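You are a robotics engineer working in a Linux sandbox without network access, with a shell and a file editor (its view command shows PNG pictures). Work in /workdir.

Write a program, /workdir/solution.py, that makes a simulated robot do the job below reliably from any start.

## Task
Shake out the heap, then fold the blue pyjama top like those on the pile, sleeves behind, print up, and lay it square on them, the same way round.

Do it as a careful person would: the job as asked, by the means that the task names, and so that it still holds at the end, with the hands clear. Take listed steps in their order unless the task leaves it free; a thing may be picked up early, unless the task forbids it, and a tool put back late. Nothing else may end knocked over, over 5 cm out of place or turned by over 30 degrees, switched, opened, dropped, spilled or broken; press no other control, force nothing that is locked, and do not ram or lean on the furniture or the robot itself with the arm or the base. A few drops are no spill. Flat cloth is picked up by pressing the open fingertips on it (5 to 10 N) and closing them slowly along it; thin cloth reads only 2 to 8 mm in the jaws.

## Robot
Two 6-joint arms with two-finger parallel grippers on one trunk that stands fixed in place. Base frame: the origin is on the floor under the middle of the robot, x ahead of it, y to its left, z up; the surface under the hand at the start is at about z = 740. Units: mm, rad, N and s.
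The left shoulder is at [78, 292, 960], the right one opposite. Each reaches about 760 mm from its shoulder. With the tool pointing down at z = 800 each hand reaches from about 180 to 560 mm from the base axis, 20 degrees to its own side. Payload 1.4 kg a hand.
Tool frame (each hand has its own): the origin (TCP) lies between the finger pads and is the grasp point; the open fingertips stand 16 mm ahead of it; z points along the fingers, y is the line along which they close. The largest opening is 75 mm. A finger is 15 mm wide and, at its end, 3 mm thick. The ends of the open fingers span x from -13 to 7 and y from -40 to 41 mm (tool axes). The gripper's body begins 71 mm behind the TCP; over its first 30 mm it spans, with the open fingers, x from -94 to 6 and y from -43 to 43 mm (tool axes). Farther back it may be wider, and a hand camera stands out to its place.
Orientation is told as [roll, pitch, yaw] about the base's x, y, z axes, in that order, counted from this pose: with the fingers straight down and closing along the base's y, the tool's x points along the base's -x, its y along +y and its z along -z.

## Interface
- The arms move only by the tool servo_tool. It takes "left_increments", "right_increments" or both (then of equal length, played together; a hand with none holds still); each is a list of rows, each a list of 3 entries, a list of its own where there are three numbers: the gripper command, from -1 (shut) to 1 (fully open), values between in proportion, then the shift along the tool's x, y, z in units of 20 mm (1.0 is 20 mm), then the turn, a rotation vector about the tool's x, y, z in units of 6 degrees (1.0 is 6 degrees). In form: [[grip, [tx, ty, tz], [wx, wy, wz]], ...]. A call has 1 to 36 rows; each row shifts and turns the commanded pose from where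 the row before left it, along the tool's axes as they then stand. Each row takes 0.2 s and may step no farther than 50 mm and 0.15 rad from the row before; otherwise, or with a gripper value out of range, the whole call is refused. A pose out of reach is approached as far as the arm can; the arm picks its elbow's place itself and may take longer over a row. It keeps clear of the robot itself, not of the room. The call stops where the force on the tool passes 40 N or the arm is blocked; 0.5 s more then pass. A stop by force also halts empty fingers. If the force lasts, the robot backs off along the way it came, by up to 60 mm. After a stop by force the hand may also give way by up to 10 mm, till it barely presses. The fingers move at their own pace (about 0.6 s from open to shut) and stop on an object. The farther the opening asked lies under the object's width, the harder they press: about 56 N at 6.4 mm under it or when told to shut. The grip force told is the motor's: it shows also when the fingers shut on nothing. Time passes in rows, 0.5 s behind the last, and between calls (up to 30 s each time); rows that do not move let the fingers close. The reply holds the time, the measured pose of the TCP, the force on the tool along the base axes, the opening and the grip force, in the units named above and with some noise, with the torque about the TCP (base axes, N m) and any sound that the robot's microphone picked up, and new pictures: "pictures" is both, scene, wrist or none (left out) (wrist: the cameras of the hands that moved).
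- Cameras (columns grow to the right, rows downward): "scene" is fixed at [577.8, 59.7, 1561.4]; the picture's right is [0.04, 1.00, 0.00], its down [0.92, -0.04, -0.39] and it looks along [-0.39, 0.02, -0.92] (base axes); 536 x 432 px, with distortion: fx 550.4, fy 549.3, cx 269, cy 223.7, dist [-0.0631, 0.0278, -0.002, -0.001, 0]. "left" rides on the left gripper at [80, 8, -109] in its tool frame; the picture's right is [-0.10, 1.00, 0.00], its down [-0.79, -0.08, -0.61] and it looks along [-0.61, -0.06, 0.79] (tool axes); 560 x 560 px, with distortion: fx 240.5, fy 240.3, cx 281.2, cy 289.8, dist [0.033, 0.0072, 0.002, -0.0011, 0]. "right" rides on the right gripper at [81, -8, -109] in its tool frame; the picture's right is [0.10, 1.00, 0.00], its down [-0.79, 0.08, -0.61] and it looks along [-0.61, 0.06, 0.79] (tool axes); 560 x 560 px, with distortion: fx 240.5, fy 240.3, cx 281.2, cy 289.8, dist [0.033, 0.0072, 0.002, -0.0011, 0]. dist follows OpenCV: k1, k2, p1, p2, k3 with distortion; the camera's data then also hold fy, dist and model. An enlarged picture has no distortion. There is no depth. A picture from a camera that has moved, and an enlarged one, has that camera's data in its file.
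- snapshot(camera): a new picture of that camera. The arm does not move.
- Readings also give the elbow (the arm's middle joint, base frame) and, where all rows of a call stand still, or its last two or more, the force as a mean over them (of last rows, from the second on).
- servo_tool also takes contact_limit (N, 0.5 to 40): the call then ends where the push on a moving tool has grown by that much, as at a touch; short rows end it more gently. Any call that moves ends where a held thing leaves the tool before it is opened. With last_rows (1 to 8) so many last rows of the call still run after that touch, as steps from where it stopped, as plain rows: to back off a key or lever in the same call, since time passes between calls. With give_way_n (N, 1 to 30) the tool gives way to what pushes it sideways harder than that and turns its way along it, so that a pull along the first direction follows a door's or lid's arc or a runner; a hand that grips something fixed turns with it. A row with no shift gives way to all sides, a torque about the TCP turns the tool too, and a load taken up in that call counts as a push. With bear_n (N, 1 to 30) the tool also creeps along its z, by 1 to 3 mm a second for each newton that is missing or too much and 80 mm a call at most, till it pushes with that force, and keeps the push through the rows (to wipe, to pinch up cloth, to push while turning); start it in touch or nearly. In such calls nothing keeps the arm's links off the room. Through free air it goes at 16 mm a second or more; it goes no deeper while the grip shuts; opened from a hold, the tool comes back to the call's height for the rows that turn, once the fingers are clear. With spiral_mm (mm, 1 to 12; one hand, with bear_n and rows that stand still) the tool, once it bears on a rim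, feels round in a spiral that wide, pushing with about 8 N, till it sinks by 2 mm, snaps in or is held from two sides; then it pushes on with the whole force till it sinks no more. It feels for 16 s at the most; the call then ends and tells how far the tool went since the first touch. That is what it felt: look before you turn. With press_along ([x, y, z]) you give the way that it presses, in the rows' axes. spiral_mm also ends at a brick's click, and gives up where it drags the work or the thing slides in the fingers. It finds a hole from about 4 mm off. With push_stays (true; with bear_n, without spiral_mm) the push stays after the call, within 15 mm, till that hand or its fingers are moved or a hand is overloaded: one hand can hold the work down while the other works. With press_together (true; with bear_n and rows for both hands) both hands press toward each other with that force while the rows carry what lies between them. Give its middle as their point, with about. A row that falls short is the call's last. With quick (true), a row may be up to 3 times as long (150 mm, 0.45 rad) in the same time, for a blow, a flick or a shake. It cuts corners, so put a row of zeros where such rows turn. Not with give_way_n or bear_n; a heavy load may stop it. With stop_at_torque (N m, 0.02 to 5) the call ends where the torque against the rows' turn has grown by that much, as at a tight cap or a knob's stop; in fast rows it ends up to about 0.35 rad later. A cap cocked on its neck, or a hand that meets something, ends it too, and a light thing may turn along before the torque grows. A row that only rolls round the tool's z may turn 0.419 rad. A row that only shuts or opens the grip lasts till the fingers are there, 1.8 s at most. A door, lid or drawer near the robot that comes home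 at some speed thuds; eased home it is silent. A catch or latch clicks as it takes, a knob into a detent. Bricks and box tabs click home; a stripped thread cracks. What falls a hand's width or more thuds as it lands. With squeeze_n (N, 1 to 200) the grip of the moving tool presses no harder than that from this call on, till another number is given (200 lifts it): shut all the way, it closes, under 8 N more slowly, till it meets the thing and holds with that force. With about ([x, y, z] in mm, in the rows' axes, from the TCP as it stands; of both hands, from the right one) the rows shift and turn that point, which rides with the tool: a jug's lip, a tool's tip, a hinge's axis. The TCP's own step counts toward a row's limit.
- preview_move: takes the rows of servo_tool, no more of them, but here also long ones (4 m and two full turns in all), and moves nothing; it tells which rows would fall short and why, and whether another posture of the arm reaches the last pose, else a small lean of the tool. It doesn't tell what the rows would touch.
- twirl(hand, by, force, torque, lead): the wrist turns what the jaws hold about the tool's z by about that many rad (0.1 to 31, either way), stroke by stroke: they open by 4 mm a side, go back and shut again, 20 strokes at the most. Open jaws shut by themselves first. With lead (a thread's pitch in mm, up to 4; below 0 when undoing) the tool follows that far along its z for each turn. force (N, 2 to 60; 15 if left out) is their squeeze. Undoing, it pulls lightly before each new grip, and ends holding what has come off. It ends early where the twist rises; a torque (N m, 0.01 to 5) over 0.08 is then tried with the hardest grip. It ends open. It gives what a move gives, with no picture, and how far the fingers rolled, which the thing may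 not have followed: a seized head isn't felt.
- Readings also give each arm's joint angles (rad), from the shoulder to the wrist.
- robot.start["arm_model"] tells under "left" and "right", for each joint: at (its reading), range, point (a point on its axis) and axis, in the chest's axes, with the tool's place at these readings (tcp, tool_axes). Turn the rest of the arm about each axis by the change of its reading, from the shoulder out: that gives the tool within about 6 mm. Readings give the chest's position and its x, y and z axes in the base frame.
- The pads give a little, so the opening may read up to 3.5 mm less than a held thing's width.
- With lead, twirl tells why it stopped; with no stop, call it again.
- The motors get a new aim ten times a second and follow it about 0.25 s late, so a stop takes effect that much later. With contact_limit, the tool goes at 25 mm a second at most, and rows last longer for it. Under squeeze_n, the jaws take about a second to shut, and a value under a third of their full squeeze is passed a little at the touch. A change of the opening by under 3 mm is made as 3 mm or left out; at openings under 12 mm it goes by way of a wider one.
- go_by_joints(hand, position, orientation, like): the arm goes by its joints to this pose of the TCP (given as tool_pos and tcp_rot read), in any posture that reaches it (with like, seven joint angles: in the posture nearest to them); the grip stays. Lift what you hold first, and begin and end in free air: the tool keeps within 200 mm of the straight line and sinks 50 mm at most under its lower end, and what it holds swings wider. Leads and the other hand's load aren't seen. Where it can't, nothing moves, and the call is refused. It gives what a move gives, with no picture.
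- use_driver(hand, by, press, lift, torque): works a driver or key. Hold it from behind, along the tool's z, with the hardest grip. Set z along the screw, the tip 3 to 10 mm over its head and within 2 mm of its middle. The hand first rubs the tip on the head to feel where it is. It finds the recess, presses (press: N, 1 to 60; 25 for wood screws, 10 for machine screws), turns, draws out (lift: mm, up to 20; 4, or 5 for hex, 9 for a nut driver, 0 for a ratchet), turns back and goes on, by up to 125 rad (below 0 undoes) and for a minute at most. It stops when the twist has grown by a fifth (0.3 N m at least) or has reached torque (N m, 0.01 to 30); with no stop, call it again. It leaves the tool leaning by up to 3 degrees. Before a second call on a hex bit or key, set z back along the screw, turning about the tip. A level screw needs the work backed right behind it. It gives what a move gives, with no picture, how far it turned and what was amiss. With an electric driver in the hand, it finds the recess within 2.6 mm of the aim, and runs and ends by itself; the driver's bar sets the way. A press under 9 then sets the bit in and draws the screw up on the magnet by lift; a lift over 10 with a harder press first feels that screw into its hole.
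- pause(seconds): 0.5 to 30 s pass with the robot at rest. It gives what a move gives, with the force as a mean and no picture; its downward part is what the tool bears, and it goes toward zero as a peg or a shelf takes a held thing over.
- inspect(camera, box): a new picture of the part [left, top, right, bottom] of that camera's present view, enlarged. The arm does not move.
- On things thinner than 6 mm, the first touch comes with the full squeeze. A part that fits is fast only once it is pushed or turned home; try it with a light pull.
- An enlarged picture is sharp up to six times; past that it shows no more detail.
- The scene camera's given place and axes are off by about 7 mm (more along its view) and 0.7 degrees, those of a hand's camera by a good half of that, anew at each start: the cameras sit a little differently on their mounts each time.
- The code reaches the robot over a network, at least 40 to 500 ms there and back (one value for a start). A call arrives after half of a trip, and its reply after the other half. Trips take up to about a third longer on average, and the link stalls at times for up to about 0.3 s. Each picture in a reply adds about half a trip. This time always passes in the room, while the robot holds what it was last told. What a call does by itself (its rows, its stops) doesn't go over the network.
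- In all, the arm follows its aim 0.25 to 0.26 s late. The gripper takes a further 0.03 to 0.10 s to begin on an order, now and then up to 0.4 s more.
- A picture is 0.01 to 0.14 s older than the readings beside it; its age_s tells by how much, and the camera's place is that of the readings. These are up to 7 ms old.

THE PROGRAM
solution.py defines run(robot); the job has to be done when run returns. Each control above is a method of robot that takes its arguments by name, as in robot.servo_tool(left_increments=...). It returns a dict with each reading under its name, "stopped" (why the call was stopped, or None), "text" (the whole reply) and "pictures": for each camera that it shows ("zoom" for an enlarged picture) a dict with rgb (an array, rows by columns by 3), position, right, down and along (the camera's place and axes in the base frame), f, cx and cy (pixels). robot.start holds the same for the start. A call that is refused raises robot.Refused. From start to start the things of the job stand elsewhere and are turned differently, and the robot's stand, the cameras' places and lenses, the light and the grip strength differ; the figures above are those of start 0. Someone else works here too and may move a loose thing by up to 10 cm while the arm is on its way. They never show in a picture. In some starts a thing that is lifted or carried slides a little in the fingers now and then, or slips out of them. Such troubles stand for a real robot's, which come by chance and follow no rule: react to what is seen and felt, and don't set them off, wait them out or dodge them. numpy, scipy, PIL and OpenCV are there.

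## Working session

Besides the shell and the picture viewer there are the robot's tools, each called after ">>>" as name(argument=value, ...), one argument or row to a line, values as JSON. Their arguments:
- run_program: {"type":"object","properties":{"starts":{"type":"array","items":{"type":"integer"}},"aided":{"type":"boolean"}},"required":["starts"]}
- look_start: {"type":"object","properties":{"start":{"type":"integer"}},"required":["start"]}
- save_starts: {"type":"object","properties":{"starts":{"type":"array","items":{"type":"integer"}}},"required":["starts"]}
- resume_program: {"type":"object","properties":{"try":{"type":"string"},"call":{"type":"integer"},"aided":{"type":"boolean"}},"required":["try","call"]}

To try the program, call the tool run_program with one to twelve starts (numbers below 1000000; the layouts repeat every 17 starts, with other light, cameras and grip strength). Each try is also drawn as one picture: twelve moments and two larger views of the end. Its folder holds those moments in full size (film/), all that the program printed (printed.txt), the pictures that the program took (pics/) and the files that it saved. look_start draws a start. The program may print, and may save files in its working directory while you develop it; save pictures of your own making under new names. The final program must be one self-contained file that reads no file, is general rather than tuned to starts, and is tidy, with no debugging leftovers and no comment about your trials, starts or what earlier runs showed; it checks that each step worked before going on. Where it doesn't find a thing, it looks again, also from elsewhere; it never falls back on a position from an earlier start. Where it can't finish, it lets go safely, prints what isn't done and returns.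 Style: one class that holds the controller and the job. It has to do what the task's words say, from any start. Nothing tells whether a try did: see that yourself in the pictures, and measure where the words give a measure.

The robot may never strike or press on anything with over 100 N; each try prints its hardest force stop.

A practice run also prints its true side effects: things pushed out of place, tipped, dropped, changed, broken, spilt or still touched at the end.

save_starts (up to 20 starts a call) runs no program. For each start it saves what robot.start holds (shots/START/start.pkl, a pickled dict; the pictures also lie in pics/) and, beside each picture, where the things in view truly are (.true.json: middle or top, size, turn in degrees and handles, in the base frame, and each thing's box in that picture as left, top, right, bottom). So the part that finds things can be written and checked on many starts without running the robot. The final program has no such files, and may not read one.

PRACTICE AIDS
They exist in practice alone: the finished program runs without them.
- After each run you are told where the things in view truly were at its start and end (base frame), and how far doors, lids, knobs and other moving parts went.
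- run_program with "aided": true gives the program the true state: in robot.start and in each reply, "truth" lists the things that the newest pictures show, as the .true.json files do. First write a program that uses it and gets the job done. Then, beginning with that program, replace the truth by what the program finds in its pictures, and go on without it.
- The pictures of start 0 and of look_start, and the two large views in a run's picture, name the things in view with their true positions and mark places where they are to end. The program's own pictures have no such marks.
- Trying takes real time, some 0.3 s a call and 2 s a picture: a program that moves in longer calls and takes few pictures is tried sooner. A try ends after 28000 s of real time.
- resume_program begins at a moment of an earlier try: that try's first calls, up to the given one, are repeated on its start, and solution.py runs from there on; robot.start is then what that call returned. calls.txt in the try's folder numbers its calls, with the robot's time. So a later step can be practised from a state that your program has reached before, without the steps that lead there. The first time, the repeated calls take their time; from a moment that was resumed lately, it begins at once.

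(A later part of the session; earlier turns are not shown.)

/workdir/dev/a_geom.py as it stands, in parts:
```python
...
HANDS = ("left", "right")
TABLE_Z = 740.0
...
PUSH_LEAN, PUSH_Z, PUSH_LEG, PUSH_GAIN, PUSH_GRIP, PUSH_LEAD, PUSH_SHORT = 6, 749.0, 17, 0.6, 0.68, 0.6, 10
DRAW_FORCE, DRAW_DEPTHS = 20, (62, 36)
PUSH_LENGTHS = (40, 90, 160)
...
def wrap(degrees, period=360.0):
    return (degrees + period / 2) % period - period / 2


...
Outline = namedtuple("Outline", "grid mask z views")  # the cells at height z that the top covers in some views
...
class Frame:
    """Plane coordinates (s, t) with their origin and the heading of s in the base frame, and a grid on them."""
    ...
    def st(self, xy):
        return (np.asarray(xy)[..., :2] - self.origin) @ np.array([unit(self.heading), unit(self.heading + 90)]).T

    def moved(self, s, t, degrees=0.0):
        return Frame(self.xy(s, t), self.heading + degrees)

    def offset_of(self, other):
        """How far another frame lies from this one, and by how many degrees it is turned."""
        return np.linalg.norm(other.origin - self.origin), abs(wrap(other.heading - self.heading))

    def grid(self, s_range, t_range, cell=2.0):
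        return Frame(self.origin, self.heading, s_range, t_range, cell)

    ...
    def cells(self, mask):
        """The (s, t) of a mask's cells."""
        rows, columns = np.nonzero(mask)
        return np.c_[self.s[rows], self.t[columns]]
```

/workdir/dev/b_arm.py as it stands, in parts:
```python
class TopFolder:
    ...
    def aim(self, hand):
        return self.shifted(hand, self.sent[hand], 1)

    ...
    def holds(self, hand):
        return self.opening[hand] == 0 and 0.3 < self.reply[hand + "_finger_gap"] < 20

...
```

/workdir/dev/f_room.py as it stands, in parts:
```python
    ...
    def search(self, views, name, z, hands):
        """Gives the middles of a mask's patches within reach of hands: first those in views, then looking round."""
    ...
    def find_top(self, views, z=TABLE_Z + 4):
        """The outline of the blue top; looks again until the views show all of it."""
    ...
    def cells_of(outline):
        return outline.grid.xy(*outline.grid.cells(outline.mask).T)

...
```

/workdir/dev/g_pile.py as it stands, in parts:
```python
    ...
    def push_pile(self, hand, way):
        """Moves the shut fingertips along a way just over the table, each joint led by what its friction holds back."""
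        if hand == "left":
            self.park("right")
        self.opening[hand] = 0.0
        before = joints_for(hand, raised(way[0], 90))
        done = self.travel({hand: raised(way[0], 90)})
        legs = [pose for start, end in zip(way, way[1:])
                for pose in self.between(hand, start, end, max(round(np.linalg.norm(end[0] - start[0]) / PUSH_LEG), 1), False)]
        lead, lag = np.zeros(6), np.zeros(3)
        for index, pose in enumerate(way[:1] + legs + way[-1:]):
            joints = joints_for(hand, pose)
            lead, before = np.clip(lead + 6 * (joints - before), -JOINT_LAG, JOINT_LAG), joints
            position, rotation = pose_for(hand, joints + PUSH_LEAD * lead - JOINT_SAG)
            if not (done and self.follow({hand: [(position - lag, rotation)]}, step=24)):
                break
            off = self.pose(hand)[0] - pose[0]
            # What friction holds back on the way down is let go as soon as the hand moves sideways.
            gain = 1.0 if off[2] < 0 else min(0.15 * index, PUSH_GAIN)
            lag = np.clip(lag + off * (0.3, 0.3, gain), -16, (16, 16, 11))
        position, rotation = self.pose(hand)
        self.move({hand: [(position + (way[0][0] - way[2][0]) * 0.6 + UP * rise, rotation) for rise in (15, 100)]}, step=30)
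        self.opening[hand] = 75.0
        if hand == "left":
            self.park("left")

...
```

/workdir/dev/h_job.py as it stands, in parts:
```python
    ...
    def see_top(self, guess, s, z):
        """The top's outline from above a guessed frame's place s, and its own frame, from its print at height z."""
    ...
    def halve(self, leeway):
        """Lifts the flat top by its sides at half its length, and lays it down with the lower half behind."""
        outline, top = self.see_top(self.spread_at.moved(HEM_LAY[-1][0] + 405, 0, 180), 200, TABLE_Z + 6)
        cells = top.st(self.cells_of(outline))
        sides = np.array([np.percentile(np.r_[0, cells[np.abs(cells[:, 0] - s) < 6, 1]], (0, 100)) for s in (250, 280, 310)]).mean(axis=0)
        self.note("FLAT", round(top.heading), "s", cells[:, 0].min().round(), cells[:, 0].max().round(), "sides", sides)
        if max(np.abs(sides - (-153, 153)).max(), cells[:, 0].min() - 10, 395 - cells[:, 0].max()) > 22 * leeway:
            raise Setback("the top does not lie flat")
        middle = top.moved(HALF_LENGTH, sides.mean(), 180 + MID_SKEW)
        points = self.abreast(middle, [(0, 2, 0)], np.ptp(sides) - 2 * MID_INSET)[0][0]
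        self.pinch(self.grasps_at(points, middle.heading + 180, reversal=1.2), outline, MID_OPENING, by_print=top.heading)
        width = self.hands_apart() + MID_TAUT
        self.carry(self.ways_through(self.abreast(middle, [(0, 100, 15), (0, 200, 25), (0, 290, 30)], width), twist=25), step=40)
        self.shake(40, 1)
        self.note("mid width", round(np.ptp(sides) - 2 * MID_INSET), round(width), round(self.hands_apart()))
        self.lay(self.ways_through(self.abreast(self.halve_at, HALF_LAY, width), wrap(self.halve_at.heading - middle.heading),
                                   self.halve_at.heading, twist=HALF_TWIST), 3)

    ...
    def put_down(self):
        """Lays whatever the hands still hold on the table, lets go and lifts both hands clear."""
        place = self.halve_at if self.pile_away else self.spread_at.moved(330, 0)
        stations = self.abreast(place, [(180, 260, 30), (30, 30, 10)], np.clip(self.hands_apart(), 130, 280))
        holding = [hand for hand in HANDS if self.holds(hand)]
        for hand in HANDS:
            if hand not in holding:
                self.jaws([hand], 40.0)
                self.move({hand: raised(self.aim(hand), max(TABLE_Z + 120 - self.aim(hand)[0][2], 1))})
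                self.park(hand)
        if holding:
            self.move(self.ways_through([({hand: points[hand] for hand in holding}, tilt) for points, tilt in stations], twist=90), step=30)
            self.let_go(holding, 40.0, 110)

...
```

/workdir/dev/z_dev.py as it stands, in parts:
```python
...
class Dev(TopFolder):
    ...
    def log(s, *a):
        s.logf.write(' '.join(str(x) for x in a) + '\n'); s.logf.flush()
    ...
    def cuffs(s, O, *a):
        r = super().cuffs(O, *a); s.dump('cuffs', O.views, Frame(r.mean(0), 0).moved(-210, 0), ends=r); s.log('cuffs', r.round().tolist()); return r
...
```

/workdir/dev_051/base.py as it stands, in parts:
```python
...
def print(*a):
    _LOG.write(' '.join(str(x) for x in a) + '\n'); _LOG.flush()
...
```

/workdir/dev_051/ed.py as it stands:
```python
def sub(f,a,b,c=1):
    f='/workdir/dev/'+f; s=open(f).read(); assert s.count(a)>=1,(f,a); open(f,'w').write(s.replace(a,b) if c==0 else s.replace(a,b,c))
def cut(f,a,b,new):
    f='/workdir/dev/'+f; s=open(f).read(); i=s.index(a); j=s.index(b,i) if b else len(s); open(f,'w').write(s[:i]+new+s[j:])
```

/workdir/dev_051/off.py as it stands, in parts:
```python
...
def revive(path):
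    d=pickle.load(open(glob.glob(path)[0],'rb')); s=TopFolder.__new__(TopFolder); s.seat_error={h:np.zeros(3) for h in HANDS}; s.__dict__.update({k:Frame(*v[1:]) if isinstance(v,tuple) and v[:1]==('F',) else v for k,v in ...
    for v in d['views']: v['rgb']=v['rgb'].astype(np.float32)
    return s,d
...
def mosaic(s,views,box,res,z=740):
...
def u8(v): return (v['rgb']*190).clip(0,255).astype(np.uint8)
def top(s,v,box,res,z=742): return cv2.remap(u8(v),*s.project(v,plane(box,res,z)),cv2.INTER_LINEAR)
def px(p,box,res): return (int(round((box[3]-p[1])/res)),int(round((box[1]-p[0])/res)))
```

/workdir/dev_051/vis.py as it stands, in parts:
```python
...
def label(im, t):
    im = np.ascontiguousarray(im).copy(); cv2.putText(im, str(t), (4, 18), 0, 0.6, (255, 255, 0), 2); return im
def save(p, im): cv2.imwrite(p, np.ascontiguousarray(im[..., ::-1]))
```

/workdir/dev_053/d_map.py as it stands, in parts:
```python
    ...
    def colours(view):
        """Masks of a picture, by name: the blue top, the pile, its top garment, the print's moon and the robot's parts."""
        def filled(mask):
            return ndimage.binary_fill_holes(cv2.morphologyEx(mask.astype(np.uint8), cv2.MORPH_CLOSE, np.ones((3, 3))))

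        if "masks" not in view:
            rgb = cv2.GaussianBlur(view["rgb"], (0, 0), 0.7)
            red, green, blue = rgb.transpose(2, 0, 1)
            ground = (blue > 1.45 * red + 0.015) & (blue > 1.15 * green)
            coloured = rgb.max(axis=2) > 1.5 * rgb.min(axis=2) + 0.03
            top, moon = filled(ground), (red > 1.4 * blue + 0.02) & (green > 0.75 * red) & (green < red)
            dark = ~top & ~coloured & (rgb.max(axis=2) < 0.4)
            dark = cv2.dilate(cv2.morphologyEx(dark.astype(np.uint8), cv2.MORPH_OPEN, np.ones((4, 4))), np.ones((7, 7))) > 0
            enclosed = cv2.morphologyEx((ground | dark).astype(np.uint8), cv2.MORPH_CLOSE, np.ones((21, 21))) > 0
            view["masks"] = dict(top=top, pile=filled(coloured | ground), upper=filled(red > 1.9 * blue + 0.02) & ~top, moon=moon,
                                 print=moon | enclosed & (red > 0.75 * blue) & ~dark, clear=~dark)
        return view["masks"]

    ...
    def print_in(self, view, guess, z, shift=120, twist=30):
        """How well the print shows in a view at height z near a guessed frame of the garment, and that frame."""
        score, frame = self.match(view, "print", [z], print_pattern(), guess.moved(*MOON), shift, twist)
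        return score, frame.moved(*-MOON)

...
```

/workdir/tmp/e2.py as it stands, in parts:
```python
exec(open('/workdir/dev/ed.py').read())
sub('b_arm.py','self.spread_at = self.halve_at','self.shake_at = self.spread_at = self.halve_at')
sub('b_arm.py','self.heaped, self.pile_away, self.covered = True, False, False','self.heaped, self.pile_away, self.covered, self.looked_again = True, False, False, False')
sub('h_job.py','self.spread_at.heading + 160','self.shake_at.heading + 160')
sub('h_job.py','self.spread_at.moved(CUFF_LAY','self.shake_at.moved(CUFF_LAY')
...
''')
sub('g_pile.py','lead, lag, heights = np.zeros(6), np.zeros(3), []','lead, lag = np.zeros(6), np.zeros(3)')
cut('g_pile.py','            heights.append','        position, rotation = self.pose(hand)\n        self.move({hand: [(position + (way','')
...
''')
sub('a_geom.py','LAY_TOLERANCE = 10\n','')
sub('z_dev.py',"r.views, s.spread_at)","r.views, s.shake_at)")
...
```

View /workdir/tmp/a.png

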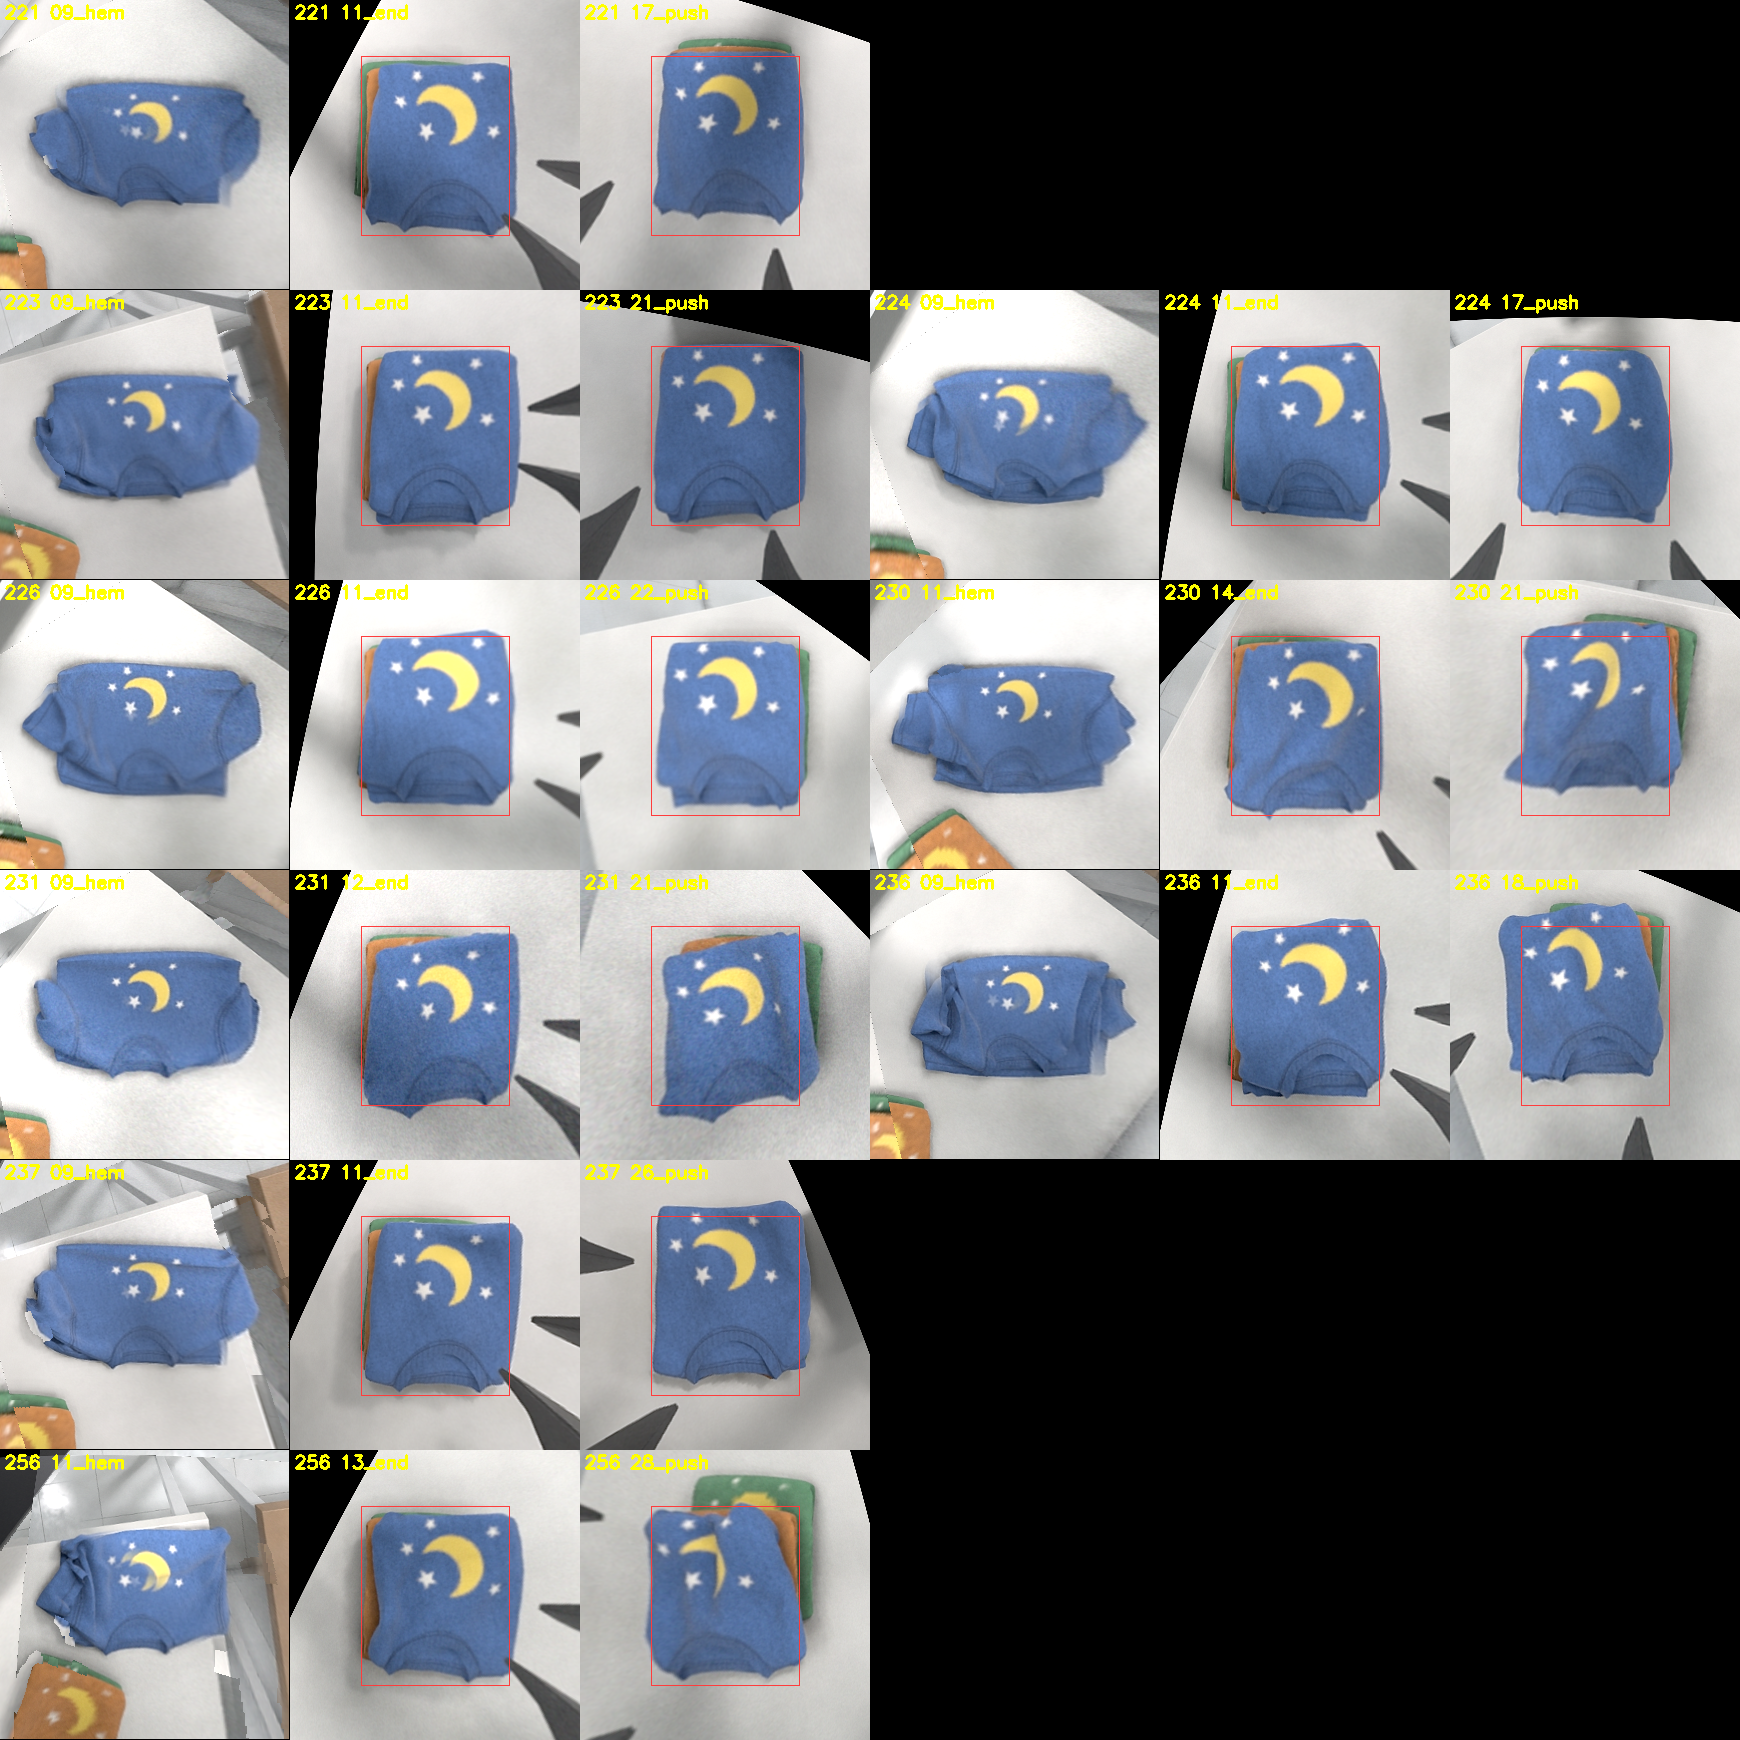

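```bash
cd /workdir; grep '^PILE\|^push to\|stopped' runs/054_start256/log.txt | cut -c1-150; echo; for d in runs/05[34]_start*; do echo $d $(grep '^PILE' $d/log.txt | sed -n '3p;$p' | sed 's/.*green//' | tr '\n' ' '); done; grep -h -B1 'does not lie flat' runs/05*/log.txt | grep FLAT
```

```text
PILE right true [ -82. -829.] -17.0 seen [-9.2 -4.7] 2 green [-4.4  0.7] -2.0
PILE right true [ -82. -829.] -17.0 seen [-9.1 -5.5] 2 green [-4.4  0.7] -2.0
PILE right true [ 460. -398.] -48.0 seen [-11.9  -2. ] 1 green [-1.4 -0.1] -3.0
PILE right true [ 455. -397.] -59.0 seen [-12.7  -4.3] 1 green [-1.7  1. ] -2.0
PILE right true [ 451. -399.] -72.0 seen [-6.5 -4.5] 1 green [-5.4  6. ] -2.0
PILE left true [ 451. -399.] -72.0 seen [-25.3  15.3] 1 green [-5.4  6. ] -2.0
PILE right true [ 451. -399.] -72.0 seen [-10.9   3. ] -3 green [-5.4  6. ] -2.0
push to right [ 445.3 -344. ] -90
PILE right true [ 446. -342.] -86.0 seen [-10.8   3.9] -3 green [-1.9  2.1] -2.0
push to right [ 417.3 -251.5] -83
PILE right true [ 394. -260.] -86.0 seen [-6.3  5.8] 0 green [-1.9  2.1] -2.0
push to left [ 375.2 -371.9] -88
PILE right true [ 362. -390.] 269.0 seen [-13.    6.7] -4 green [-56.2  13. ] -2.0
push to right [ 333.2 -525.4] -86
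t 326.6 real 1562 ['stopped in row 4 (right hand): the force on the tool passed its limit at 40 N (the readings are from after the stop); the commande
PILE right true [ 362. -392.] 268.0 seen [-2.2  3.3] -4 green [-55.5  12.1] -1.0
push to right [ 326.8 -537.5] -87
PILE right true [ 315. -533.] 265.0 seen [-11.1   5.2] -2 green [-56.3  12.1] -2.0
push to right [ 204.6 -582.7] -65
PILE right true [ 191. -588.] -72.0 seen [-11.5   9.3] -1 green [-54.8  15.7] -2.0
push to right [  52.1 -640.4] -65
PILE right true [  31. -616.] 270.0 seen [-9.7  7.7] -1 green [-55.  12.] -2.0
push to right [  93.5 -611.9] -84
PILE right true [  99. -616.] -76.0 seen [-9.6  8.6] 1 green [-54.8   7.5] -2.0
push to right [  -8.8 -691.5] -48
PILE right true [ -26. -689.] -67.0 seen [-12.3   9.1] 0 green [-53.3   7.4] -2.0
push to right [ -86.7 -765.6] -26
PILE right true [-105. -781.] -36.0 seen [-11.9   8.4] -2 green [-47.4  12.5] -3.0
push to right [ -81.7 -788.8] -31
t 458.0 real 2174 ['stopped in row 4 (right hand): the force on the tool passed its limit at 40 N (the readings are from after the stop); the commande
PILE right true [-105. -781.] -36.0 seen [-9.   4.1] 0 green [-47.4  12.5] -3.0
push to right [ -86.4 -802.9] -37
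PILE right true [ -70. -815.] -36.0 seen [-12.1   7.1] -2 green [-45.8  13.7] -3.0
push to right [ -87.2 -830.9] -19
PILE right true [ -72. -819.] -34.0 seen [-13.3   6.3] 2 green [-45.6  13.9] -3.0
push to right [ -91. -831.] -21
PILE right true [ -90. -848.] -25.0 seen [-11.1   5.7] 0 green [-45.3  12. ] -4.0

runs/053_start121 [-6.4 3.5] -3.0 [-1.8 7.9] -2.0
runs/053_start123 [ -5.3 -13.1] -1.0 [-12.5 1. ] -1.0
runs/053_start126 [1.3 8.4] -3.0 [-1. 1.] -2.0
runs/053_start130 [-35.8 -10.6] 1.0 [-10.1 10.1] -11.0
runs/053_start131 [-5.9 -3.2] -2.0 [0.4 2.2] -2.0
runs/053_start132 [-5.7 2.8] -2.0 [8.5 9.3] -9.0
runs/053_start133 [-4.1 -1.2] -3.0 [-2.9 4.2] -3.0
runs/053_start134 [-4.5 0.3] -2.0 [0.2 3.2] -4.0
runs/053_start137 [-2.1 -0.9] -2.0 [ 0.5 14.6] -5.0
runs/053_start151 [-2.7 1.3] -3.0 [0.4 2.2] -3.0
runs/053_start154 [-4.4 0.7] -2.0
runs/053_start162 [-4.3 1.1] -2.0 [ 2. -1.] -8.0
runs/054_start221 [ -9.6 -11.5] -1.0 [-3.9 -2.3] -2.0
runs/054_start222 [-4.4 0.7] -2.0
runs/054_start223 [-5.9 5.5] -3.0 [0.1 8.2] -3.0
runs/054_start224 [ -3.1 -16.2] 0.0 [-4.3 -4.7] -3.0
runs/054_start226 [-3.6 1.8] -3.0 [5. 5.2] -4.0
runs/054_start230 [-8. 4.] -3.0 [7.1 3.8] -8.0
runs/054_start231 [-5.2 1.2] -3.0 [10. 16.9] -6.0
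runs/054_start236 [-7.9 -3.3] -1.0 [-3.8 10.3] -7.0
runs/054_start237 [-13.5 -1.9] -2.0 [ 6.5 15. ] -1.0
runs/054_start239 [-4.4 0.7] -2.0
runs/054_start256 [-1.4 -0.1] -3.0 [-45.3 12. ] -4.0
runs/054_start273 [-4.4 0.7] -2.0
FLAT -151 s 99.0 484.0 sides [-120.   181.1]
FLAT -144 s 170.0 591.0 sides [-115.8  178.6]
FLAT -153 s 91.0 500.0 sides [-180.4  139.9]
FLAT -177 s 19.0 462.0 sides [-128.5  160.1]
FLAT -146 s 177.0 582.0 sides [-126.2  228.9]
FLAT -171 s 46.0 451.0 sides [-130.4  172.5]
FLAT -166 s 34.0 451.0 sides [-134.5  164.3]
FLAT -135 s 180.0 585.0 sides [-106.8  231.2]
FLAT -171 s 26.0 442.0 sides [-118.4  166.4]
FLAT -136 s 186.0 602.0 sides [-126.7  218. ]
```

View /workdir/runs/054_start256/film.png

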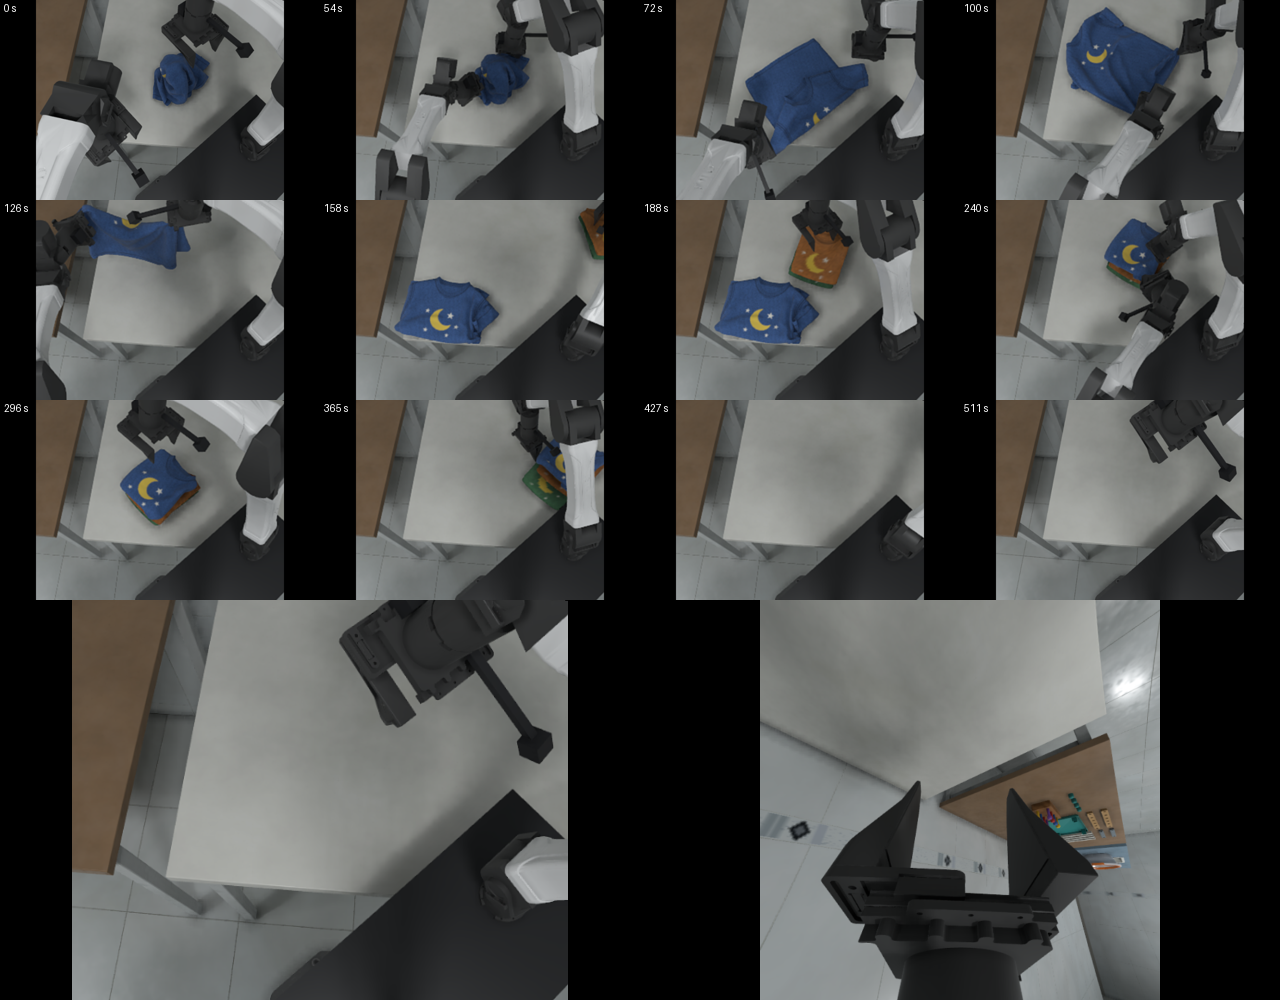

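```bash
cd /workdir; grep -A22 '^push to left' runs/054_start256/log.txt | cut -c1-150; cat > tmp/shear.py <<'E'
import re,glob,numpy as np
num=lambda t:[float(x) for x in re.findall(r'-?\d+\.?\d*',t)]
rows=[]
for d in sorted(glob.glob('runs/05[0-4]_start*')):
    L=open(d+'/log.txt').read().split('\n'); n=int(d.split('start')[1].split('_')[0]); last=None; cur=None
    for l in L:
        if l.startswith('push to'): cur=dict(hand=l.split()[2],pts=[],stop=False)
        elif cur is not None and l.startswith('t '):
            m=re.search(r'\| %s \[(.*?)\] e\[(.*?)\] F\[(.*?)\] g0.0'%cur['hand'][0],l)
            if 'stopped' in l: cur['stop']=True
            if m and num(m[1])[2]<800: cur['pts'].append(num(m[1])+num(m[2]))
        elif l.startswith('PILE'):
            g=np.array(num(l.split('green')[1]))
            if cur and cur['pts']:
                P=np.array(cur['pts']); b=np.array([60,300 if cur['hand']=='left' else -300]); r=np.linalg.norm(P[:,:2]-b,axis=1); z=P[:,2]+P[:,5]
                dg=np.linalg.norm((g-last)[:2]); grow=np.linalg.norm(g[:2])-np.linalg.norm(last[:2])
                if cur['hand']=='left' or grow>12 or cur['stop']: print(d[5:],n%17,cur['hand'],'r %d %d'%(r[0],r[-1]),'z',z.round().astype(int).tolist(),'shear',last[:2],g[:2],'STOP'*cur['stop'])
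                rows.append(1)
            cur=None; last=g
print(len(rows))
E
python3 tmp/shear.py
```

```text
push to left [ 375.2 -371.9] -88
t 299.1 real 1439  | r [ 290 -300 1090] e[-3  0  2] F[2 1 3] g75.1
t 302.7 real 1443  | l [430 -96 855] e[-1  5  2] F[-5  3  0] g0.0
t 304.2 real 1444  | l [429 -95 760] e[3 0 8] F[-2  2  3] g0.0
t 305.0 real 1449  | l [ 430 -116  763] e[0 0 3] F[-8  6  1] g0.0
t 305.9 real 1459  | l [ 431 -136  763] e[2 2 5] F[-10  10   2] g0.0
t 306.7 real 1468  | l [ 428 -152  763] e[4 4 7] F[-11  11   2] g0.0
t 307.6 real 1476  | l [ 421 -166  761] e[ 6  4 11] F[-6  8  2] g0.0
t 308.4 real 1484  | l [ 416 -182  754] e[11  3 19] F[-8 12  4] g0.0
t 309.3 real 1493  | l [ 411 -199  754] e[14  4 21] F[-4  7  4] g0.0
t 310.2 real 1503  | l [ 402 -212  750] e[18 -1 27] F[ 6 -6  5] g0.0
t 311.1 real 1513  | l [ 396 -227  753] e[20  0 24] F[-5  9  5] g0.0
t 312.2 real 1523  | l [ 388 -239  750] e[ 11 -11  28] F[ 2 -2  4] g0.0
t 313.2 real 1533  | l [ 386 -252  753] e[ 9 -8 25] F[1 0 3] g0.0
t 314.1 real 1538  | l [ 387 -250  753] e[  9 -12  25] F[ 4 -4  3] g0.0
t 315.7 real 1546  | l [ 394 -238  877] e[ -3   3 -16] F[-3  4 -3] g0.0
t 320.2 real 1550  | l [ 290  300 1090] e[ 6 -2 -2] F[ 2 -1  2] g74.5
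t 321.8 real 1553  | r [ 373 -371 1010] e[-1  1  0] F[-3  1 -2] g75.1
pile score 0.8 684
PILE right true [ 362. -390.] 269.0 seen [-13.    6.7] -4 green [-56.2  13. ] -2.0
score corners [[85, -80], [101, 95], [-103, 95], [-111, -63]] neck [95.  1.] top 825.0 own [[90, 29], [81, -11], [-8, 63], [15, -8]]
pile at [ 368.9 -377.1] -95 off [324.7 560.2] -79
push to right [ 333.2 -525.4] -86
050_start81 13 right r 290 345 z [763, 763, 764, 766, 767, 768, 768, 769, 769] shear [-4.4  2.6] [-10.3   5.5] STOP
050_start84 16 left r 581 593 z [769, 768, 766, 765, 763, 764, 766, 765] shear [ 4.3 -4.3] [-0.3 -3.1] 
050_start84 16 right r 435 404 z [770, 769, 766] shear [2.1 8.3] [2.5 6.2] STOP
050_start90 5 left r 507 630 z [769, 768, 766, 765, 765, 762, 763, 766, 766, 768, 765, 764, 767, 768, 768, 767] shear [-6.3 -6.4] [-5.8 16. ] 
050_start90 5 right r 401 442 z [765, 766, 766, 767, 766, 768, 767, 768, 769, 769] shear [-2.1  5. ] [-2.4 18.5] 
050_start92 7 left r 549 543 z [769, 770, 766, 760, 761, 761, 764, 776, 776, 776] shear [-16.9  -1.2] [-14.4   6.2] 
050_start93 8 left r 550 646 z [768, 765, 766, 763, 765, 765, 765, 764, 766, 766, 765, 766, 768, 766, 768, 766] shear [-0.8  1.8] [6.2 1.4] 
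050_start94 9 left r 542 630 z [768, 765, 760, 761, 769, 773, 774, 774, 774, 774, 774, 774] shear [-3.8 -3.2] [-4.  11.3] 
051_start101 16 right r 426 395 z [771, 770, 765] shear [0.5 2.2] [0.5 2.2] STOP
051_start111 9 left r 461 572 z [768, 767, 767, 769, 769, 769, 768, 768, 768, 768, 768, 768, 768, 768, 768, 768] shear [-5.  -0.3] [ 0.5 -4.2] 
051_start81 13 left r 554 614 z [768, 767, 768, 768, 770, 771, 772, 771, 772, 774, 773, 774] shear [-2.9  2.1] [ 2.  -0.2] 
051_start87 2 right r 453 419 z [765, 768, 764] shear [-3.5 -2.4] [-3.5 -2.4] STOP
051_start93 8 left r 460 463 z [767, 765, 760] shear [0. 0.] [0.6 0.8] STOP
051_start93 8 left r 502 560 z [768, 764, 768, 762, 762, 763, 763, 768, 771, 766, 765, 763, 764, 765, 769, 766] shear [0.2 2.8] [0.1 5.8] 
051_start94 9 left r 484 569 z [771, 768, 770, 771, 773, 775, 775, 777, 778, 779, 779, 779] shear [-5.   0.3] [-4.1 10.7] 
051_start96 11 left r 465 522 z [768, 765, 763, 764, 769, 765, 765, 763, 764, 762, 761, 763, 761, 762, 767, 767] shear [ 2.1 -0.7] [2.6 1.5] 
052_start108 6 left r 550 612 z [768, 767, 768, 767, 769, 768, 770, 771, 773, 774, 775, 775] shear [-3.7 -1.4] [ 2.2 -2.9] 
052_start113 11 left r 553 622 z [768, 769, 765, 762, 766, 766, 767, 766, 765, 765, 767, 767] shear [-6.4 -6.9] [-3.2 16. ] 
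052_start117 15 left r 550 591 z [767, 768, 773, 770, 770, 770, 772, 771] shear [-11.9 -22.5] [-17.8 -13.9] 
052_start117 15 right r 528 516 z [771, 773, 761] shear [-17.8  -4.9] [-17.   -1.2] STOP
052_start117 15 right r 485 467 z [784, 782, 780, 779, 779, 779, 780, 779, 779, 779] shear [10.5  2.6] [63.1 -5. ] 
052_start117 15 left r 489 507 z [770, 769, 768, 767, 767, 765, 765, 764, 765, 764, 765, 764, 765, 764, 766, 766] shear [63.1 -5. ] [48.9 10.8] 
052_start128 9 left r 468 569 z [768, 768, 770, 770, 770, 769, 769, 768, 768, 768, 767, 767, 767, 767, 767, 767] shear [-2.8 -4.2] [0.  2.2] 
052_start145 9 left r 449 560 z [767, 765, 768, 768, 769, 769, 769, 769, 769, 768, 768, 768, 769, 768, 768, 768] shear [-2.9 -3.1] [ 2.1 -5.4] 
053_start126 7 left r 468 533 z [766, 764, 765, 767, 766, 767, 767, 764, 764, 765, 765, 765, 762, 764, 765, 765] shear [1.4 0. ] [2.5 8.9] 
053_start130 11 left r 562 629 z [766, 767, 762, 764, 766, 769, 768, 768, 769, 769, 764, 767, 763, 765, 765] shear [-32.6 -21.2] [-15.3  14.9] 
053_start130 11 right r 265 351 z [768, 768, 769, 771, 772, 772, 772] shear [-7.8 13.6] [-7.3 16.2] STOP
053_start132 13 left r 525 601 z [768, 768, 766, 766, 768, 769, 771, 772, 772, 774, 775, 775] shear [-0.7 -1.2] [4.8 2.9] 
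053_start162 9 left r 455 581 z [768, 767, 768, 769, 769, 769, 769, 768, 768, 767, 767, 767, 766, 760, 763, 763] shear [-3.1 -3.9] [ 0.4 -2.8] 
054_start230 9 left r 477 564 z [769, 767, 771, 771, 772, 771, 771, 771, 771, 772, 772, 772] shear [-1.3 -3.9] [1.5 2.6] 
054_start231 10 right r 542 496 z [770, 768, 765, 761, 764, 764, 765, 764, 764, 763, 768, 768, 767, 767] shear [0. 0.] [ 6.3 12.9] 
054_start236 15 left r 543 604 z [771, 769, 771, 770, 774, 773, 775, 776, 777, 779, 780, 780] shear [-7.1 -1.5] [-5.1 -1.6] 
054_start256 1 left r 540 639 z [768, 766, 768, 770, 772, 773, 775, 777, 777, 778, 778, 778] shear [-1.9  2.1] [-56.2  13. ] 
054_start256 1 right r 357 357 z [774] shear [-56.2  13. ] [-55.5  12.1] STOP
054_start256 1 right r 491 491 z [792] shear [-47.4  12.5] [-47.4  12.5] STOP
450
```

```bash
cd /workdir; export OMP_NUM_THREADS=1; grep -B7 'slipped' runs/054_start239/log.txt | cut -c1-200; cat > tmp/e3.py <<'E'
exec(open('/workdir/dev/ed.py').read())
sub('d_map.py','print=moon | enclosed & (red > 0.75 * blue) & ~dark,','print=moon & (top | enclosed) | enclosed & (red > 0.75 * blue) & ~dark,')
sub('b_arm.py','0.3 < self.reply','0.1 < self.reply')
sub('h_job.py','cells[:, 0].min() - 10, 395 - cells[:, 0].max()) > 22 * leeway','cells[:, 0].min() - 25, 400 - cells[:, 0].max()) > 26 * leeway')
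sub('g_pile.py','''            # What friction holds back''','''            # Fingertips that ride up the pile's side would leave its lowest garment behind.
            if off[2] > PUSH_RISE:
                break
            # What friction holds back''')
sub('a_geom.py','DRAW_FORCE, DRAW','PUSH_RISE = 13\nDRAW_FORCE, DRAW')
sub('h_job.py','''holding = [hand for hand in HANDS if self.holds(hand)]''','''holding = [hand for hand in HANDS if self.holds(hand) and self.aim(hand)[0][2] > TABLE_Z + 45]''')
E
python3 tmp/e3.py; cat > tmp/pm.py <<'E'
exec(open('/workdir/dev/off.py').read())
fs=sorted(glob.glob('runs/05[34]_start*/*_flat.pkl')+glob.glob('runs/054_start*/*_hem.pkl')+glob.glob('runs/050_start86/*_flat.pkl'))
for f in fs:
    s,d=revive(f); F=Frame(*d['frame']); flat='flat' in f
    G=s.spread_at.moved(717,0,180) if flat else s.halve_at.moved(228,0,180)
    s.find_top=lambda *a:Outline(None,None,0,d['views']); s.look=lambda *a:None
    sc=[round(float(s.print_in(v,G,TABLE_Z+(6 if flat else 14))[0]),2) for v in d['views']]
    try: O,N=s.see_top(G,200,TABLE_Z+(6 if flat else 14))
    except Setback as e: print(f,e); continue
    o=F.offset_of(N)
    if o[0]>2 or o[1]>0.7 or min(sc)<0.35: print(f,np.round(o,1),sc,G.st(N.origin),round(wrap(N.heading-G.heading)))
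print(len(fs))
E
python3 tmp/pm.py
```

```text
t 295.6 real 1419  | l [572 -68 828] e[-1 -1  7] F[-6  3  0] g32.7 | r [ 564 -344  829] e[-1  0  5] F[-12   3  -1] g32.7
shift left [17.  7.] [17.5  5.2] 0.87
shift right [-12.  -7.] [-12.3  -5.6] 0.95
t 298.6 real 1430  | l [586 -52 780] e[ 0 -2 11] F[0 0 1] g32.7 | r [ 551 -348  781] e[-6  2 -7] F[-2  1  0] g29.7
t 301.6 real 1454  | l [586 -51 746] e[ 1 -3 13] F[-1  0  1] g32.7 | r [ 556 -350  747] e[ 3  3 16] F[ 4 -1  4] g33.0
t 304.1 real 1484  | l [586 -51 728] e[ 5 -5 15] F[-4  2  1] g1.2 | r [ 556 -350  740] e[ 4  2 21] F[-1  0  8] g3.3
t 307.2 real 1522 ['stopped in row 10 (left hand): the held thing left the tool; the commanded pose is now the measured one'] | l [ 413 -189 1152] e[  45   10 -111] F[-4  4 -1] g0.0 | r [ 491 -461 115
SETBACK the cloth slipped out of a hand
runs/050_start86/08_flat.pkl [71.7  7.5] [0.44, 0.8] [ -68.6 -190.7] 29
runs/050_start86/17_flat.pkl [0. 0.] [-0.93, 0.35] [-104.8 -198.6] 28
runs/050_start86/20_flat.pkl [47.2  6. ] [0.33, 0.36] [-109.   -95.9] 25
runs/053_start137/04_flat.pkl [0. 0.] [0.2, 0.32] [-106.7 -194.5] 27
49
```

```bash
cd /workdir; export OMP_NUM_THREADS=1; cat > tmp/pv.py <<'E'
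exec(open('/workdir/dev/off.py').read())
ims=[]
for f in ['runs/053_start137/04_flat.pkl','runs/050_start86/08_flat.pkl','runs/054_start273/04_flat.pkl']:
    s,d=revive(f)
    for v in d['views']:
        im=u8(v); m=s.colours(v)['print']; im[m]=(255,0,0); ims.append(label(im,f[5:]+v['camera']))
save('tmp/a.png',grid(ims,3))
E
python3 tmp/pv.py
```

```text
(no output)
```

View /workdir/tmp/a.png

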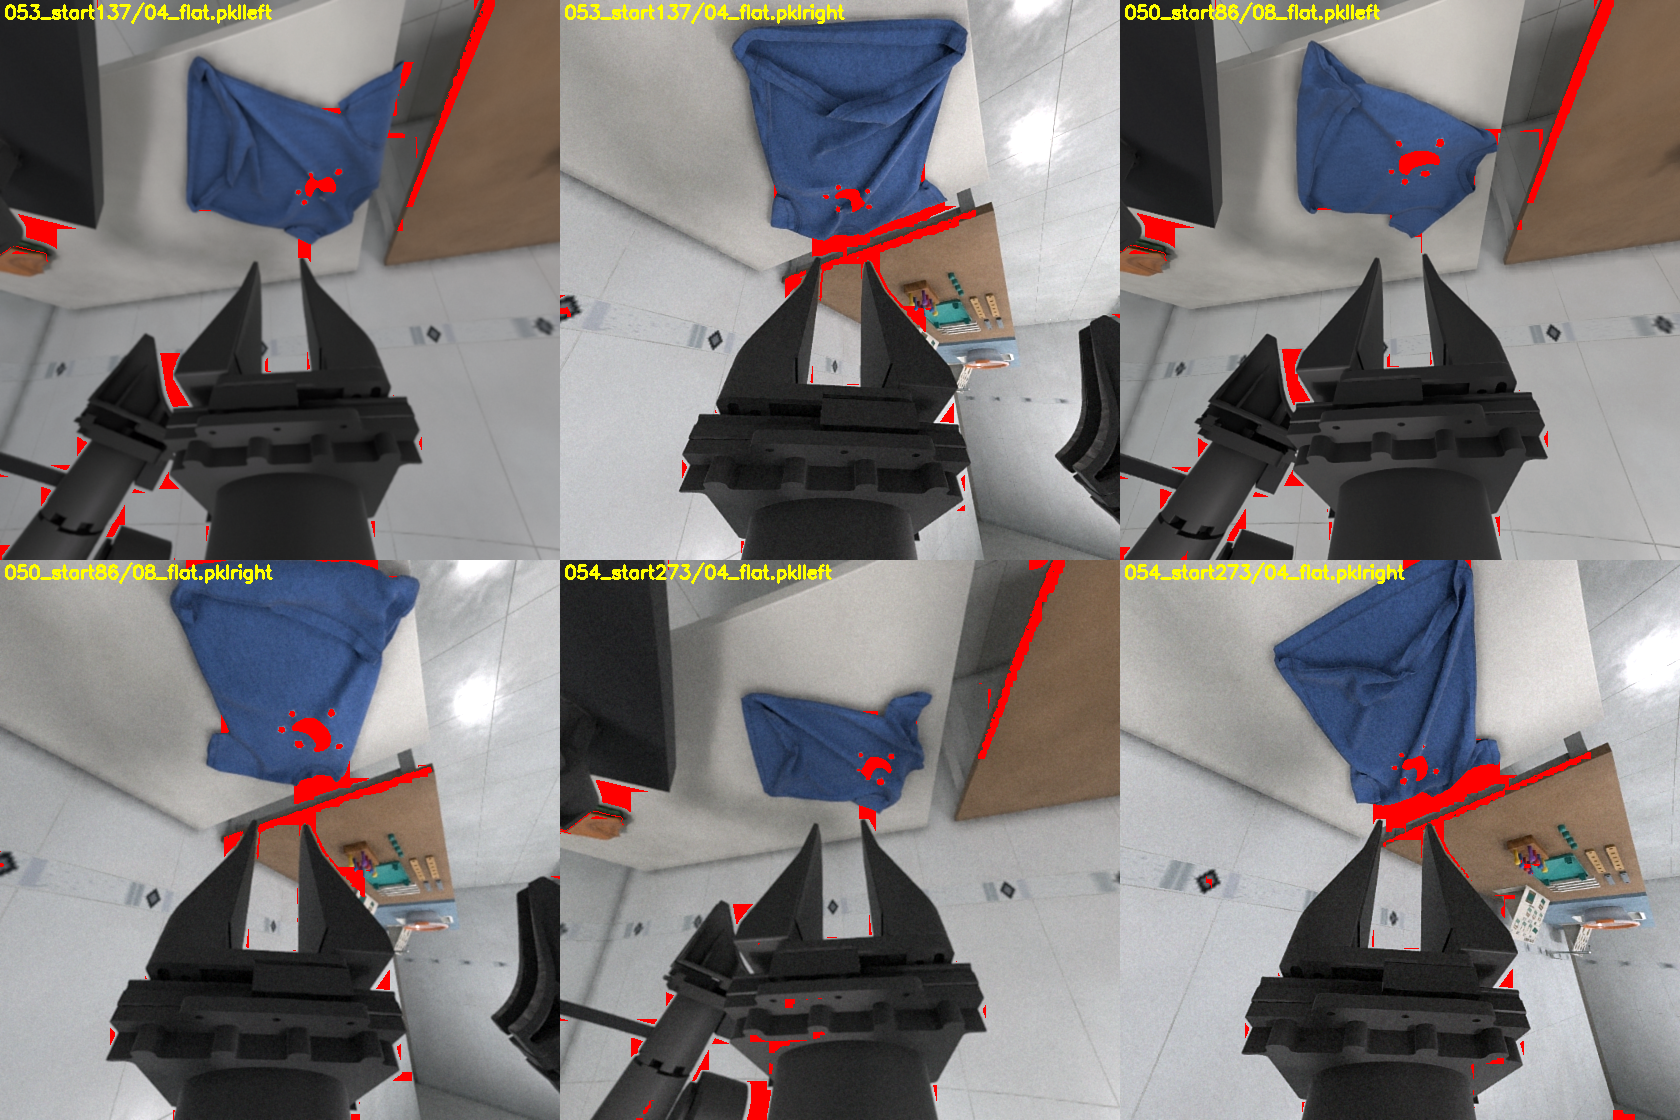

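```bash
cd /workdir; export OMP_NUM_THREADS=1; cat > tmp/e4.py <<'E'
exec(open('/workdir/dev/ed.py').read())
sub('d_map.py','print=moon & (top | enclosed) | enclosed & (red > 0.75 * blue) & ~dark,','print=(moon | enclosed & (red > 0.75 * blue) & ~dark) & (hulls > 0),')
sub('d_map.py','''            view["masks"] = dict(''','''            hulls = np.zeros(top.shape, np.uint8)
            for contour in cv2.findContours(top.astype(np.uint8), cv2.RETR_EXTERNAL, cv2.CHAIN_APPROX_SIMPLE)[0]:
                cv2.fillConvexPoly(hulls, cv2.convexHull(contour), 1)
            view["masks"] = dict(''')
E
python3 tmp/e4.py; python3 tmp/pm.py; cat > tmp/pm2.py <<'E'
exec(open('/workdir/dev/off.py').read())
fs=sorted(glob.glob('runs/05[0-4]_start*/*_flat.pkl'))
for f in fs:
    n=int(f.split('start')[1].split('/')[0].split('_')[0])
    if n%17!=1: continue
    s,d=revive(f); G=s.spread_at.moved(717,0,180); s.look=lambda *a:d['views']
    try: O,N=s.see_top(G,200,TABLE_Z+6)
    except Setback as e: print(f,e); continue
    c=N.st(s.cells_of(O)); sides = np.array([np.percentile(np.r_[0, c[np.abs(c[:, 0] - a) < 6, 1]], (0, 100)) for a in (250, 280, 310)]).mean(axis=0)
    print(f,G.st(N.origin),round(wrap(N.heading-G.heading)),c[:,0].min().round(),c[:,0].max().round(),sides,{k:v.round() for k,v in s.print_offsets.items()},max(np.abs(sides - (-153, 153)).max(), c[:, 0].min() - 25, 400 - c[:, 0].max()).round())
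ims=[]
for f in sorted(glob.glob('runs/05[34]_start*/*_cuffs.pkl')):
    n=int(f.split('start')[1].split('/')[0].split('_')[0])
    if f.endswith('02_cuffs.pkl'): continue
    s,d=revive(f); 
    if not hasattr(s,'shake_at'): s.shake_at=s.spread_at
    s.look=lambda *a:d['views']; O=s.find_top(d['views']); e=s.cuffs(O)
    box=(150,850,-650,150) if n%17==1 else (150,850,-400,400); im=mosaic(s,d['views'],box,2.0,742).copy()
    for p,q,c in zip(e,d['ends'],((255,0,0),(0,255,0))): cv2.circle(im,px(p,box,2),6,c,2); cv2.circle(im,px(q,box,2),2,c,-1)
    ims.append(label(im,f[5:-4]))
save('tmp/a.png',grid(ims,5))
E
python3 tmp/pm2.py
```

```text
runs/050_start86/08_flat.pkl [81.9  9.3] [0.44, 0.74] [ 49.8 -93.1] 12
runs/050_start86/17_flat.pkl the print does not show
runs/050_start86/20_flat.pkl [56.8  6.3] [0.33, 0.28] [-12.8 -56.9] 13
runs/053_start137/04_flat.pkl [172.   19.2] [0.2, 0.28] [-23.8 -43.8] 7
runs/054_start273/04_flat.pkl [181.  20.] [0.46, 0.39] [-33.4 -32.3] 8
runs/054_start273/13_flat.pkl [171.1  16.2] [0.66, 0.76] [  6.1 -64.6] 11
49
runs/050_start86/04_flat.pkl [ -2.8 -16.8] 1 17.0 408.0 [-146.4  149.1] {'left': array([10.,  4.]), 'right': array([-10.,  -4.])} 7.0
runs/050_start86/08_flat.pkl [ 49.8 -93.1] 12 23.0 388.0 [-115.8  159. ] {'left': array([11., -4.]), 'right': array([-11.,   4.])} 37.0
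runs/050_start86/17_flat.pkl the print does not show
runs/050_start86/20_flat.pkl [-12.8 -56.9] 13 37.0 436.0 [-159.2  129. ] {'left': array([10., -3.]), 'right': array([-10.,   3.])} 24.0
runs/051_start86/04_flat.pkl [-24.1 -53.7] 6 31.0 421.0 [-137.2  161.9] {'left': array([7., 3.]), 'right': array([-7., -3.])} 16.0
runs/052_start103/04_flat.pkl [  7.7 -71.3] 9 31.0 415.0 [-140.2  160.9] {'left': array([9., 2.]), 'right': array([-9., -2.])} 13.0
runs/052_start120/04_flat.pkl [-20.7 -63.4] 8 18.0 438.0 [-142.2  161.8] {'left': array([9., 3.]), 'right': array([-9., -3.])} 11.0
runs/053_start137/04_flat.pkl [-23.8 -43.8] 7 31.0 427.0 [-150.9  145.4] {'left': array([12.,  1.]), 'right': array([-12.,  -1.])} 8.0
runs/053_start137/07_flat.pkl [ 2.3 21.5] -2 19.0 416.0 [-145.2  155.1] {'left': array([10.,  4.]), 'right': array([-10.,  -4.])} 8.0
runs/053_start154/04_flat.pkl [-35.3 -49.1] 1 46.0 451.0 [-130.4  172.5] {'left': array([10.,  0.]), 'right': array([-10.,  -0.])} 23.0
runs/054_start239/04_flat.pkl [-39.2  -2.4] -3 34.0 451.0 [-134.5  164.3] {'left': array([9., 5.]), 'right': array([-9., -5.])} 18.0
runs/054_start256/04_flat.pkl [-24.1 -36.9] 4 28.0 434.0 [-145.4  160.6] {'left': array([8., 4.]), 'right': array([-8., -4.])} 8.0
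runs/054_start273/04_flat.pkl [-33.4 -32.3] 8 51.0 440.0 [-162.1  124.5] {'left': array([7., 0.]), 'right': array([-7., -0.])} 29.0
runs/054_start273/08_flat.pkl [-24.6  31.4] -8 26.0 442.0 [-118.4  166.4] {'left': array([8., 6.]), 'right': array([-8., -6.])} 35.0
runs/054_start273/13_flat.pkl [  6.1 -64.6] 11 35.0 420.0 [-144.2  155.4] {'left': array([9., 2.]), 'right': array([-9., -2.])} 10.0
```

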